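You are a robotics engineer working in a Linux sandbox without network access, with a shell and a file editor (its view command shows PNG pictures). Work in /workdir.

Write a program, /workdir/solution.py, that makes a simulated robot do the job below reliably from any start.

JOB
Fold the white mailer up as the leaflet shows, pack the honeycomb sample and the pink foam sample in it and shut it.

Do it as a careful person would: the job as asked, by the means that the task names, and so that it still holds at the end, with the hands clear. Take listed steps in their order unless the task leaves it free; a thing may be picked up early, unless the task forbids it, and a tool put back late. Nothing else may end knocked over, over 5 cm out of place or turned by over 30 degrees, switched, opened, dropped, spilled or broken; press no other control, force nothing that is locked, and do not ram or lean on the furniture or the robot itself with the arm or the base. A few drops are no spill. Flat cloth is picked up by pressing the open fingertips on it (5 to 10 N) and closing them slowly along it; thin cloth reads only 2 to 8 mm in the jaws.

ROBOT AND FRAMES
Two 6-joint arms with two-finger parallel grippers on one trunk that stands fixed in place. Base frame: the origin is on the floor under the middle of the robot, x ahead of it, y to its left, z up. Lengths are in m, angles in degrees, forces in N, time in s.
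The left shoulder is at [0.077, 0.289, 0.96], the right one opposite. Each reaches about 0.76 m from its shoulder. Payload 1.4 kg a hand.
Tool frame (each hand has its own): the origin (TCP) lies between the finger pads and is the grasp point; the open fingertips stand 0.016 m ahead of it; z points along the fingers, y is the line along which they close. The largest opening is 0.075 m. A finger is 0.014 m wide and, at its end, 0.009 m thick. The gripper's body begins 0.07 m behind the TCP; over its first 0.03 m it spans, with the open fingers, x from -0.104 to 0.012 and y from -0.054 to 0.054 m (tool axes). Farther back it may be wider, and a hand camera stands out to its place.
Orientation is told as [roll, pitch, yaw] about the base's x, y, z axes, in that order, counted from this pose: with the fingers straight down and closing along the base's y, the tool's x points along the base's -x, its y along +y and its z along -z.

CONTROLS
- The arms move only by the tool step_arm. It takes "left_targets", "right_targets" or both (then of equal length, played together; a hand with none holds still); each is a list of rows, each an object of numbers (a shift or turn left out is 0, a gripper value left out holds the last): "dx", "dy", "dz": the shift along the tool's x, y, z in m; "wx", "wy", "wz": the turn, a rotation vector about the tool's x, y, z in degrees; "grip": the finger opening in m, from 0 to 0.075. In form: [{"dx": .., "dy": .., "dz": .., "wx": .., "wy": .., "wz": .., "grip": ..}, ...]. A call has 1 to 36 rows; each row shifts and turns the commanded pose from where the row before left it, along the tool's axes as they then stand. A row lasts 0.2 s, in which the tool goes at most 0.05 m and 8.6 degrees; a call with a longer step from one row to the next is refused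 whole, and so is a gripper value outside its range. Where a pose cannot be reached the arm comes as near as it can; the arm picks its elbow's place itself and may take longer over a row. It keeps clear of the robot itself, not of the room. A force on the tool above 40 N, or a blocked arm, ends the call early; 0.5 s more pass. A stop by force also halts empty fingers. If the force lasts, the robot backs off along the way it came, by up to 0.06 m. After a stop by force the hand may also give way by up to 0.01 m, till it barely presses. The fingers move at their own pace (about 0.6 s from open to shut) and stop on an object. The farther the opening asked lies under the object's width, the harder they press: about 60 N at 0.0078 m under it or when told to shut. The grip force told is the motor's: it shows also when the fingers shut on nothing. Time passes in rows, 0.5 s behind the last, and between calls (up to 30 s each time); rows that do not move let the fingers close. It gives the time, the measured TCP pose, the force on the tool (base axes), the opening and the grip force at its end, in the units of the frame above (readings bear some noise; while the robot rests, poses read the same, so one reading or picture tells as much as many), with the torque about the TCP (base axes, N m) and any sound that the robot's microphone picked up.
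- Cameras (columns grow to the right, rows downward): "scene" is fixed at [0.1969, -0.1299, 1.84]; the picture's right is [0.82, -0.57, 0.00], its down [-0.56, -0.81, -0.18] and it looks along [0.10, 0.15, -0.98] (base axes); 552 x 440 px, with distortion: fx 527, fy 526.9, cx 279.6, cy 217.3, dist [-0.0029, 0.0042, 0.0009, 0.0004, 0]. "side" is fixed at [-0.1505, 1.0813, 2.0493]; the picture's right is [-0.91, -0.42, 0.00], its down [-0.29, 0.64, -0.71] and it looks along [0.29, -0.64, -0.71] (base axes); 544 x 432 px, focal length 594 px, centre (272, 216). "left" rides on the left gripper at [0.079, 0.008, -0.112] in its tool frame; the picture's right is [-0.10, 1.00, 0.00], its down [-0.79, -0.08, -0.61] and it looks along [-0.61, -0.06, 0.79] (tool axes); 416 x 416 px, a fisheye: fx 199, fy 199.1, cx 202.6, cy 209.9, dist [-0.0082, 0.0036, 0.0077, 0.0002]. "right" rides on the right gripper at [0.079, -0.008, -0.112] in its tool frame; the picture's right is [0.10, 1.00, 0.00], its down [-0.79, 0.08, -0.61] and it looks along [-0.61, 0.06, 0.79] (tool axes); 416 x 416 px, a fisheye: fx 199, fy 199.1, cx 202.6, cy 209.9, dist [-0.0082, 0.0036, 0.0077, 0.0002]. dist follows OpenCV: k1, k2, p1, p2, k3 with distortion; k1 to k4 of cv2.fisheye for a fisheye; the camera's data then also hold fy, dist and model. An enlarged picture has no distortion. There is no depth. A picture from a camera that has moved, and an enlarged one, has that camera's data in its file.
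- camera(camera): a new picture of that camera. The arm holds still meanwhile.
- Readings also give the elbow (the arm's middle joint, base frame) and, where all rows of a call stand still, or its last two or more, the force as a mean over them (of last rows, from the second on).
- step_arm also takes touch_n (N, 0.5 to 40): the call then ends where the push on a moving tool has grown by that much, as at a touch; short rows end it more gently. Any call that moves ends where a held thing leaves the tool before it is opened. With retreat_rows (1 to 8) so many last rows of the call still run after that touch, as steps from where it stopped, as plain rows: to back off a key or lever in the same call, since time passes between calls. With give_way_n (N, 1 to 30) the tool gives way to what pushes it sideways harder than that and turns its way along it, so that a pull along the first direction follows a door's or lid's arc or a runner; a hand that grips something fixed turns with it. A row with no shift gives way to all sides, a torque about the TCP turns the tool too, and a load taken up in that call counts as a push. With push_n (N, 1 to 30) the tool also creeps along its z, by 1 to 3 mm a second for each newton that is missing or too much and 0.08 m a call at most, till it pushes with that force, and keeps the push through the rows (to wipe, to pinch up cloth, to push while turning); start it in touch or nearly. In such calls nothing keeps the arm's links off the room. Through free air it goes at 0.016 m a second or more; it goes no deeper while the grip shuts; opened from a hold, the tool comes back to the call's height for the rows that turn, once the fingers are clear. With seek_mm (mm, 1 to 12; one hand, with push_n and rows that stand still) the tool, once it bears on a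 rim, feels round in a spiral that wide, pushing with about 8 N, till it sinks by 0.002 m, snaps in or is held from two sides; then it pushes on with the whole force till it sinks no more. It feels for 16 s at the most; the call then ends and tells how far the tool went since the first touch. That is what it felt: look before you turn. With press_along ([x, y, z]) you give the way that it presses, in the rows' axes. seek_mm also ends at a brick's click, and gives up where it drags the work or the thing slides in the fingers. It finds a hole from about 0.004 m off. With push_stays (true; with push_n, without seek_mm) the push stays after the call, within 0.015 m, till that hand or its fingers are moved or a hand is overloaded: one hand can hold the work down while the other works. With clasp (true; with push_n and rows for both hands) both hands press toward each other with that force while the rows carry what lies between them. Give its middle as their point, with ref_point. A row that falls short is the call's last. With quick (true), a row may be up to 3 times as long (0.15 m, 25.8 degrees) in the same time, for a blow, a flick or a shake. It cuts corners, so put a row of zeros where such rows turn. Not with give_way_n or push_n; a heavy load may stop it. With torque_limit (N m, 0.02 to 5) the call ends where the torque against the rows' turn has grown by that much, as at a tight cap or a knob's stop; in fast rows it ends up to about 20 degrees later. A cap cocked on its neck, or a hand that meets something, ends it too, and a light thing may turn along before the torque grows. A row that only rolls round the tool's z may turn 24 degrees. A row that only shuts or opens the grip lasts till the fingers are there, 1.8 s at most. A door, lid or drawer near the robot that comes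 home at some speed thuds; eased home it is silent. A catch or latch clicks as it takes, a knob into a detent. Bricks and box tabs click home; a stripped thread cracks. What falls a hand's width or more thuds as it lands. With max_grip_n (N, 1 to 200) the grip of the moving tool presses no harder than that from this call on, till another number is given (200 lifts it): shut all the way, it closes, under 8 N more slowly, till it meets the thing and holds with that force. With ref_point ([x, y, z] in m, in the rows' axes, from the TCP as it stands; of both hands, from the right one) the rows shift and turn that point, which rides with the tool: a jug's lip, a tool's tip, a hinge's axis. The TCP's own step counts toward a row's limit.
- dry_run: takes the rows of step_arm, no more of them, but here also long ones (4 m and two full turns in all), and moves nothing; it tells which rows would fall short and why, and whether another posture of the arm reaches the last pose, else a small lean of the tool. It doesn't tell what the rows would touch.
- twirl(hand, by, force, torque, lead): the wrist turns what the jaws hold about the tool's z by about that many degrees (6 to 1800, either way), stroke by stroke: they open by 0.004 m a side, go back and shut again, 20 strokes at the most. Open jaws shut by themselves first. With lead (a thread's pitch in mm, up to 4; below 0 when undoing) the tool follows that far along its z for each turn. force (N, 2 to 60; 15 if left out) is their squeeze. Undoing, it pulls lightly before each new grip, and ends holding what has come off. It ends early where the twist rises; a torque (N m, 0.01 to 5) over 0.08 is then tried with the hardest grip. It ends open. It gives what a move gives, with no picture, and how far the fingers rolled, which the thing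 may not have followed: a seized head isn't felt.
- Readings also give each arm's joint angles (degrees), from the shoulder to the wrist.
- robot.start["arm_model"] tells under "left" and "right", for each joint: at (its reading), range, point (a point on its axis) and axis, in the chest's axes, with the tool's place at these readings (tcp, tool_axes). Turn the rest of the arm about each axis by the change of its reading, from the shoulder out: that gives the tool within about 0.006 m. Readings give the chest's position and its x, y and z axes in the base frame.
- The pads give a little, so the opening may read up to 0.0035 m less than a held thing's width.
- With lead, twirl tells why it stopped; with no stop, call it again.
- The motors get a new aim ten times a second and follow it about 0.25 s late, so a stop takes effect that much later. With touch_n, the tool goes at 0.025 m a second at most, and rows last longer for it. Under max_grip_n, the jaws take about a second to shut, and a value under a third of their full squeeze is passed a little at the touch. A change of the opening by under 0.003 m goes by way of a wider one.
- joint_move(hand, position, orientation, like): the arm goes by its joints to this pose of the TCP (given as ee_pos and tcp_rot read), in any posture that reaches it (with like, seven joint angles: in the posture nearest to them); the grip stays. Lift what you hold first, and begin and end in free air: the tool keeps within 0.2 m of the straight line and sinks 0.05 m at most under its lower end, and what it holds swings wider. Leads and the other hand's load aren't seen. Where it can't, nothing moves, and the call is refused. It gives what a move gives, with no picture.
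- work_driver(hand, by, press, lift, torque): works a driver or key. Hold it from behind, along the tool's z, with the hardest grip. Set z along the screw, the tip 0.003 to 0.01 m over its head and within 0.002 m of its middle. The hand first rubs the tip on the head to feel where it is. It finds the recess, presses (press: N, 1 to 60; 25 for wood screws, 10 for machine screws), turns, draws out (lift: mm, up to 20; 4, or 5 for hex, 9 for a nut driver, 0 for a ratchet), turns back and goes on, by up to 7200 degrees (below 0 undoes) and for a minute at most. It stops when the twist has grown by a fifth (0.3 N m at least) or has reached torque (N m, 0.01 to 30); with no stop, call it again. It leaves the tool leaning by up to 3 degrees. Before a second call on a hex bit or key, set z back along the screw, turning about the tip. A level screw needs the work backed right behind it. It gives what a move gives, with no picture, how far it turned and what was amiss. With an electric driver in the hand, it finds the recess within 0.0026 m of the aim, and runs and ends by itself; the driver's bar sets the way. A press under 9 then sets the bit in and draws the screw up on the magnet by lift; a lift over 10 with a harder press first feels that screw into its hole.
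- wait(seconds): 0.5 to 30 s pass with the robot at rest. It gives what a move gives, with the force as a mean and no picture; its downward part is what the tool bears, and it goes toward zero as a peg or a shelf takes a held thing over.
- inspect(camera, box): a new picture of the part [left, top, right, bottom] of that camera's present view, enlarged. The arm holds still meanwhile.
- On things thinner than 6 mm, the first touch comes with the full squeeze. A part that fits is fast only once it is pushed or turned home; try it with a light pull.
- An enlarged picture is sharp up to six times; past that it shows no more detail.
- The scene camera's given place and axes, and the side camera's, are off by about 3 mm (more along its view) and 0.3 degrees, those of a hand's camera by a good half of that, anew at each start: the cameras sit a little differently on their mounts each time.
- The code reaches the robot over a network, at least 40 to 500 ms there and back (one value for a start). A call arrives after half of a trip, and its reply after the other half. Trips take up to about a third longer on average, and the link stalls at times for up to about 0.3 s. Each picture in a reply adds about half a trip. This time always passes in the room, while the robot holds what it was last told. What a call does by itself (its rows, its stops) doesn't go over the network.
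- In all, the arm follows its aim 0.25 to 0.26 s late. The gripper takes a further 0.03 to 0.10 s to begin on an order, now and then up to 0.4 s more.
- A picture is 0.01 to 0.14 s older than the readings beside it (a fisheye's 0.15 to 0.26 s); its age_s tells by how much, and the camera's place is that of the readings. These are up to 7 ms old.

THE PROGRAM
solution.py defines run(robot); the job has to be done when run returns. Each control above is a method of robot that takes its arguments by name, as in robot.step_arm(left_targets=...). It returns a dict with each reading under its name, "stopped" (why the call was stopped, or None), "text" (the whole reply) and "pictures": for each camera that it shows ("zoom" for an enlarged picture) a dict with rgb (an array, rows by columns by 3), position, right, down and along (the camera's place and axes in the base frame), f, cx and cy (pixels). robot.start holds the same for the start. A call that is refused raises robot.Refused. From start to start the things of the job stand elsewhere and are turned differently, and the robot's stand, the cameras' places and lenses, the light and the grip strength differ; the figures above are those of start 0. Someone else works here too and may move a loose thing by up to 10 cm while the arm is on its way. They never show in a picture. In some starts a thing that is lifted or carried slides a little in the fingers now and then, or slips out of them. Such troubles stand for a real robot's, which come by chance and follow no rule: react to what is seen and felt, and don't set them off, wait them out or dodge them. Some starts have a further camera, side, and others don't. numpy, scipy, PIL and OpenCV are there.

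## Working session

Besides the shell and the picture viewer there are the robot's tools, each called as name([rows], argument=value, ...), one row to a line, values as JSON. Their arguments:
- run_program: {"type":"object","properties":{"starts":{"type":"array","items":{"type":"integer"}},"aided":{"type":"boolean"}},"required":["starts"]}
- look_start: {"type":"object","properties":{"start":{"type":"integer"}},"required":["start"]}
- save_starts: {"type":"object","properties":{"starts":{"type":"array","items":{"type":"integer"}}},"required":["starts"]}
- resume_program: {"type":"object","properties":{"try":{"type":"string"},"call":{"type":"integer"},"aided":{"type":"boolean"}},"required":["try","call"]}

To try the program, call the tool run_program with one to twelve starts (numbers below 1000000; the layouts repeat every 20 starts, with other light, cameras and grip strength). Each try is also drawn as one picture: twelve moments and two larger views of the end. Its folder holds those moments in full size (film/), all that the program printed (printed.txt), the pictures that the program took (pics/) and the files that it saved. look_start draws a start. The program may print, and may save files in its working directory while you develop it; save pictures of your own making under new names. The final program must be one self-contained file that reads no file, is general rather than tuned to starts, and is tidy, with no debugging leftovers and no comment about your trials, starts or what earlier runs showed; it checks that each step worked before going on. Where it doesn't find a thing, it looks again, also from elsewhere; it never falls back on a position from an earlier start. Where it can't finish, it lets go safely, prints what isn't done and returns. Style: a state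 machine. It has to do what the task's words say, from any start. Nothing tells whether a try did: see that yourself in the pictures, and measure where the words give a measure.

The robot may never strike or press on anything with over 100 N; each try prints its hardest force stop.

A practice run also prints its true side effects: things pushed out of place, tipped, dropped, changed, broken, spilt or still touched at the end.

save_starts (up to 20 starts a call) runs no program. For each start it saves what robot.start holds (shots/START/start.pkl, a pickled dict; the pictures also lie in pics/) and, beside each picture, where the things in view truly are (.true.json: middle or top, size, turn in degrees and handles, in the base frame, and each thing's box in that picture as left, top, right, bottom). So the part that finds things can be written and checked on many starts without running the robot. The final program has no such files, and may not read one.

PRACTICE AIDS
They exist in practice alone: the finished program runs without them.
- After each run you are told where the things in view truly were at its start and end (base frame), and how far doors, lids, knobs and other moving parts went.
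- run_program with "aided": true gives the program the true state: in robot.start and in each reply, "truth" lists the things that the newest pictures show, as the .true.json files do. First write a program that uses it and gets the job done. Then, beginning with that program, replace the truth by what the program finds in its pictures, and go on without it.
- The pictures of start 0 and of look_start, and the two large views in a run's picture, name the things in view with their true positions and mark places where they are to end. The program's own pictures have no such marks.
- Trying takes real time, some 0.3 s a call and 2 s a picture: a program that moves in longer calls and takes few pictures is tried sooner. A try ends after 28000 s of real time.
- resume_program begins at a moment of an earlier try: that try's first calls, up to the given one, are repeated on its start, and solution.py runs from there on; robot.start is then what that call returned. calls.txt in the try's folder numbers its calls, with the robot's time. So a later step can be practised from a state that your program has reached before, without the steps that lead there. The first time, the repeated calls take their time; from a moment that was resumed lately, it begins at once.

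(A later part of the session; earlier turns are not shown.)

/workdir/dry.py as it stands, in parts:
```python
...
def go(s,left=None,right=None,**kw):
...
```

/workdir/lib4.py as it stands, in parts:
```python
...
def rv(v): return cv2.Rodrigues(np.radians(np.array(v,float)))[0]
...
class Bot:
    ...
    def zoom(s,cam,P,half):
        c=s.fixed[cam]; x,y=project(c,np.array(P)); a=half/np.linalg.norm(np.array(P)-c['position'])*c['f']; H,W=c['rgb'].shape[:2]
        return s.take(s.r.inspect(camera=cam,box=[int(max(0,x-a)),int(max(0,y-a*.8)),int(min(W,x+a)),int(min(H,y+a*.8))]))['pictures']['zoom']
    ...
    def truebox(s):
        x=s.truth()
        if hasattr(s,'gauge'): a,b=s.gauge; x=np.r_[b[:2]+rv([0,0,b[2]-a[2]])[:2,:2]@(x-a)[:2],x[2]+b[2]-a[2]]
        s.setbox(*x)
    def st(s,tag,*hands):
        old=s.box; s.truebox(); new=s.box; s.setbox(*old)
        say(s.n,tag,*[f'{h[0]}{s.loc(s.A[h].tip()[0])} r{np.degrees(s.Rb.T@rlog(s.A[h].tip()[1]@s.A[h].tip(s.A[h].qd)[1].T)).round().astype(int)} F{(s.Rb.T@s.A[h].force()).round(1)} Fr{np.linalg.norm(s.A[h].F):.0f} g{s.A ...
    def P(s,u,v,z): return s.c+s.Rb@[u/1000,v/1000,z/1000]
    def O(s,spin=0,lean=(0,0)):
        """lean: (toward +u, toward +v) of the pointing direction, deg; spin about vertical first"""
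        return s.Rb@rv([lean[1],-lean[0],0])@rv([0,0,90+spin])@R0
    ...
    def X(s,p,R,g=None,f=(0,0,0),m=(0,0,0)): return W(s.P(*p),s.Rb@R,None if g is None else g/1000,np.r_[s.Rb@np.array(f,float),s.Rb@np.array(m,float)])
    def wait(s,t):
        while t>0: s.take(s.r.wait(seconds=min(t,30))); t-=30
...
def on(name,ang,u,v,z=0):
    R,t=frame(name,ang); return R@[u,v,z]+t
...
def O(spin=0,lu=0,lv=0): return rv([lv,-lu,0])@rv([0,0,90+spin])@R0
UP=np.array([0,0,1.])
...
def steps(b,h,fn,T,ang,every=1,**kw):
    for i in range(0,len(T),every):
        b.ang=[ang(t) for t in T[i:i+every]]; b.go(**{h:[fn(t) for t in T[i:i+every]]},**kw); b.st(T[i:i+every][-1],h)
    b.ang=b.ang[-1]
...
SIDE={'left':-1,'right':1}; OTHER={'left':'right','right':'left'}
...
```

View /workdir/v/a.png

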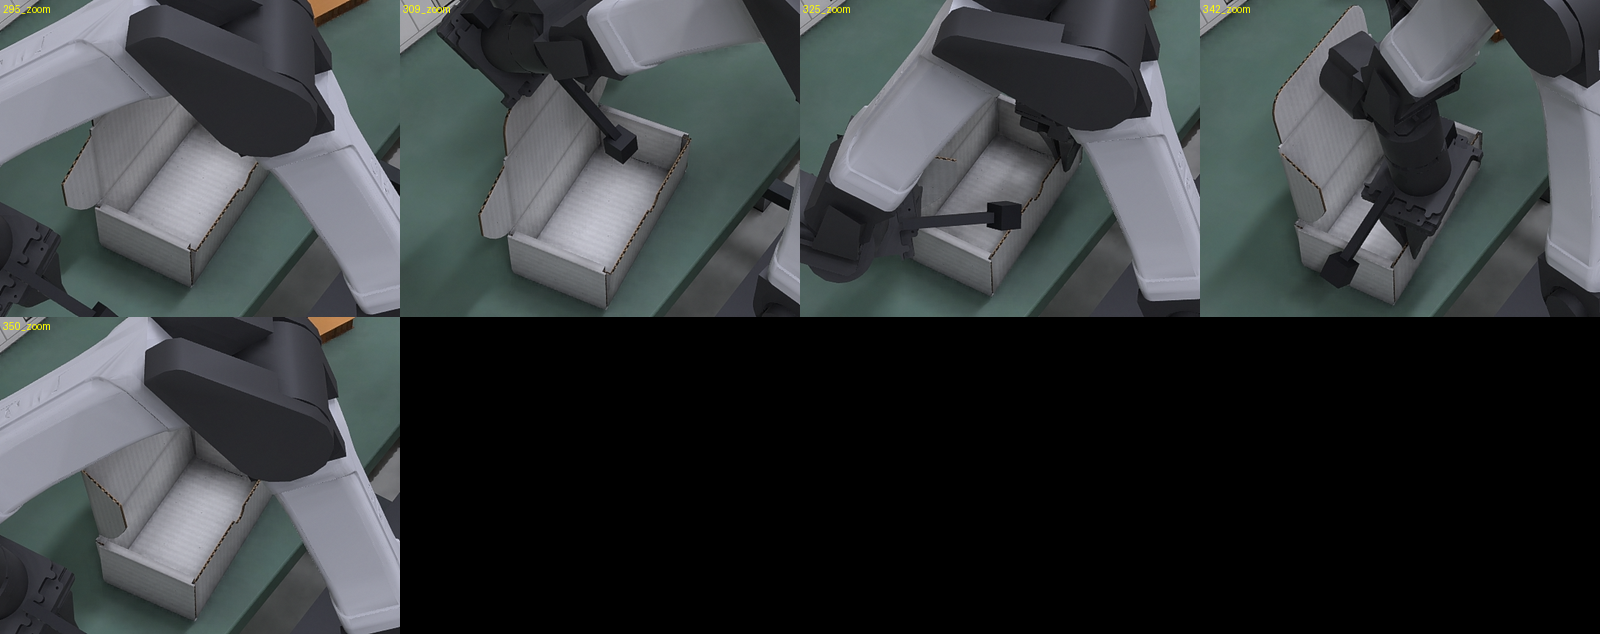

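```bash
cd /workdir; cp e.py e_wings.py
cat > /tmp/e0.py <<'E'
def tuckpinch(b,S,h='right',spin=90,ga=35,u=30,top=115):
    s=SIDE[h]; A=lambda t:S|{'tuck':t}; o=on('tuck',A(0),s*u,209.9)
    def at(t,g=None,back=0,P=0,M=0):
        R=rv([S['back']-90+t,0,0])@O(spin,-s*ga,0); c=on('tuck',A(t),s*u,209.9+16)-R[:,2]*back; f=-P*UP
        return b.X(c,R,g,f,np.cross((o-c)/1000,f)+[M,0,0])
    b.ang=S; b.go(**{h:[at(0,50,65)]},v=.03,w=8); b.go(**{h:[at(0,50)]},v=.015); b.go(**{h:[at(0,10),at(0,0)]},hold=3); b.st('pinched',h); b.go(**{h:[at(0,P=5)]})
    steps(b,h,lambda t:at(t,P=5,M=.15),list(range(5,top+1,5)),A,5,w=4); b.zoom('side',b.P(0,0,90),.2); b.wait(12); b.st('held',h); rest=round(.65*(top-12))
    T=range(top,rest,-5); b.ang=[A(t) for t in T]; b.go(**{h:[at(t,P=2) for t in T]}); S['tuck']=rest; b.ang=S
    b.go(**{h:[at(rest,30)]},hold=3); b.go(**{h:[at(rest,30,60),at(rest/2,30,80)]}); b.truebox(); b.st('rest',h)
def run(robot):
    b=Bot(robot); S={'front':90,'back':86,'wingL':75,'wingR':75}|{k+s:90 for k in('fear','bear','outer','top','inner') for s in'LR'}; b.ang=S; b.truebox()
    tuckpinch(b,S,ARGS)
E
for R in "'right',90,0" "'right',90,20" "'right',90,40" "'right',90,55" "'right',-90,0" "'right',-90,25" "'left',-90,0" "'left',-90,20" "'left',90,0" "'left',90,20"; do echo "== $R"; sed "s/ARGS/$R/" /tmp/e0.py > e.py; ALL=1 python dry.py 051 flaps | sed -E "s/ [lr].shank.tuck=[-0-9@]+//; s/'//g" | awk '/ik short/{n++;next} {print} END{print "short",n}' | sed -n '2p;9p;11,$p' | tr '\n' ' ' | cut -c1-330; echo; done
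```

```text
== 'right',90,0
6 {r: 24..24 74..74 86..86 -44..-44} r.shank/lid=1@0  335 {r: 2..2 85..85 154..165 -119..-113} r.CMDbody/slab=-4@0 r.CMDwrist/slab=-23@0 r.CMDfore/slab=-49@0 r.f/table=-94@1 r.shank/table=-101@0 r.body/table=-139@0 r.body/slab=1@0 r.cam/table=-44@1 r.cam/base=-1@0 r.cam/front=-1@1 r.wrist/table=-111@0 r.wrist/slab=-18@0 r.fore/t

== 'right',90,20
6 {r: 26..26 73..73 72..72 -45..-45} r.shank/lid=1@0  335 {r: 92..99 -91..-91 127..131 -114..-104} r.CMDwrist/slab=-33@1 r.CMDfore/slab=-22@1 r.wrist/slab=-26@1 r.fore/slab=-16@1 r.body/front=-1@1 r.body/innerR=5@2  9 {r: 98..98 -19..-19 123..123 -63..-63}   9 {r: 64..108 -17..44 99..127 -60..-46}   short 15 

== 'right',90,40
6 {r: 21..21 65..65 57..57 -44..-44}   335 {r: 2..2 85..85 103..106 -109..-100} r.CMDfore/slab=-26@0 r.f/table=-199@2 r.shank/table=-189@2 r.body/table=-154@0 r.cam/table=-101@2 r.wrist/table=-111@0 r.wrist/base=-1@0 r.wrist/front=-1@0 r.fore/table=-6@0 r.fore/slab=-24@0 r.wrist/innerR=3@2 r.wrist/fearR=7@2  9 {r: 2..2 85..85 10

== 'right',90,55
6 {r: 60..60 30..30 46..46 -38..-38}   335 {r: 116..119 -91..-91 81..83 -107..-99} r.CMDwrist/slab=8@0 r.shank/wingR=-1@0 r.body/wingR=5@0 r.body/front=-1@1 r.body/fearR=-1@2 r.body/outerR=-1@1 r.body/topR=-1@1 r.body/innerR=-1@2 r.shank/topR=0@2 r.shank/innerR=1@2  9 {r: 120..120 -51..-51 79..79 -71..-71}   9 {r: 110..134 -54..

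== 'right',-90,0
6 {r: 2..2 85..85 89..89 117..117}   335 {r: 104..106 -91..-91 143..148 58..70} r.CMDwrist/slab=-41@2 r.CMDfore/slab=-29@2 r.body/front=-1@1 r.body/fearR=-1@2 r.body/outerR=-1@2 r.body/topR=0@2 r.body/innerR=-1@1 r.wrist/slab=-32@2 r.fore/slab=-22@2 r.shank/fearR=-1@1 r.shank/outerR=-1@1 r.shank/topR=0@2 r.shank/innerR=-1@1 r.bo

== 'right',-90,25
6 {r: 28..28 73..73 67..67 117..117}   335 {r: 118..119 -91..-91 111..114 72..80} r.CMDwrist/slab=-7@2 r.body/front=-1@0 r.body/fearR=-1@1 r.body/outerR=-1@1 r.body/topR=0@1 r.body/innerR=-1@2 r.CMDfore/slab=3@2 r.shank/fearR=-1@2 r.shank/outerR=-1@1 r.shank/topR=-1@1 r.shank/innerR=-1@1 r.wrist/slab=3@2 r.shank/front=2@2 r.shan

== 'left',-90,0
6 {l: 84..84 73..73 89..89 -63..-63}   335 {l: 174..174 -88..-88 158..178 -104..-63} l.CMDshank/slab=-64@0 l.CMDbody/slab=-103@0 l.CMDcam/slab=-40@0 l.CMDwrist/slab=-90@2 l.CMDfore/slab=-14@2 l.shank/slab=-57@0 l.body/table=-36@0 l.body/slab=-97@0 l.cam/slab=-32@0 l.wrist/slab=-86@2 l.fore/slab=-9@2  9 {l: 157..157 -27..-27 130.

== 'left',-90,20
6 {l: 92..92 66..66 70..70 -72..-72}   335 {l: 174..174 -88..-88 2..4 120..120} l.CMDf/slab=-48@0 l.CMDshank/slab=-78@0 l.CMDbody/slab=-99@0 l.CMDcam/slab=-25@0 l.CMDwrist/slab=-90@0 l.CMDfore/slab=-45@0 l.f/slab=-32@0 l.shank/slab=-67@0 l.body/table=-3@0 l.body/slab=-93@0 l.cam/slab=-17@0 l.wrist/slab=-86@0 l.fore/slab=-48@0  9

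== 'left',90,0
6 {l: 93..93 71..71 90..90 103..103}   335 {l: 1..1 88..88 112..121 59..90} l.f/table=-209@1 l.shank/table=-200@1 l.body/table=-158@1 l.cam/table=-143@1 l.wrist/table=-92@0 l.fore/table=-6@0  9 {l: 1..1 88..88 114..114 104..104} l.f/table=-219@0 l.shank/table=-210@0 l.body/table=-160@0 l.cam/table=-160@0 l.wrist/table=-92@0 l.fo

== 'left',90,20
6 {l: 100..100 64..64 70..70 94..94}   335 {l: 174..174 -88..-88 176..177 -116..-116} l.CMDf/slab=-52@1 l.CMDshank/slab=-81@1 l.CMDbody/slab=-119@0 l.CMDcam/slab=-26@1 l.CMDwrist/slab=-90@0 l.CMDfore/slab=-45@0 l.f/slab=-35@0 l.shank/slab=-69@0 l.body/table=-5@0 l.body/slab=-110@0 l.cam/slab=-18@0 l.wrist/slab=-86@0 l.fore/slab=
```

```bash
cd /workdir; ls; wc -l *.py
```

```text
cal.pkl
dd
dry.py
e.py
e_ears.py
e_front.py
e_front2.py
e_lift.py
e_pry.py
e_roll.py
e_sides.py
e_stage1.py
e_walls.py
e_wings.py
geo.py
k1.py
k2.py
k3.py
k4.py
kin0.py
lg
lib0.py
lib1.py
lib2.py
lib3.py
lib4.py
mk.py
model.py
off.py
opt.py
pics
rect.py
runs
sheet.py
shots
solution.py
start0
t1.py
t10.py
t11.py
t12.py
t13.py
t14.py
t2.py
t3.py
t4.py
t5.py
t6.py
t7.py
t8.py
t9.py
tab.py
top.py
v
vis0.py
    33 dry.py
    12 e.py
    16 e_ears.py
    28 e_front.py
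    30 e_front2.py
    24 e_lift.py
    23 e_pry.py
    40 e_roll.py
    47 e_sides.py
    42 e_stage1.py
    55 e_walls.py
    25 e_wings.py
    47 geo.py
    28 k1.py
    17 k2.py
     6 k3.py
    12 k4.py
    23 kin0.py
    41 lib0.py
   238 lib1.py
   276 lib2.py
   308 lib3.py
   369 lib4.py
     5 mk.py
    26 model.py
    20 off.py
    48 opt.py
    15 rect.py
    13 sheet.py
   395 solution.py
    15 t1.py
    10 t10.py
    18 t11.py
     6 t12.py
     8 t13.py
    11 t14.py
    11 t2.py
     9 t3.py
    24 t4.py
    41 t5.py
     6 t6.py
    21 t7.py
    13 t8.py
     9 t9.py
    12 tab.py
    24 top.py
    62 vis0.py
  2562 total
```

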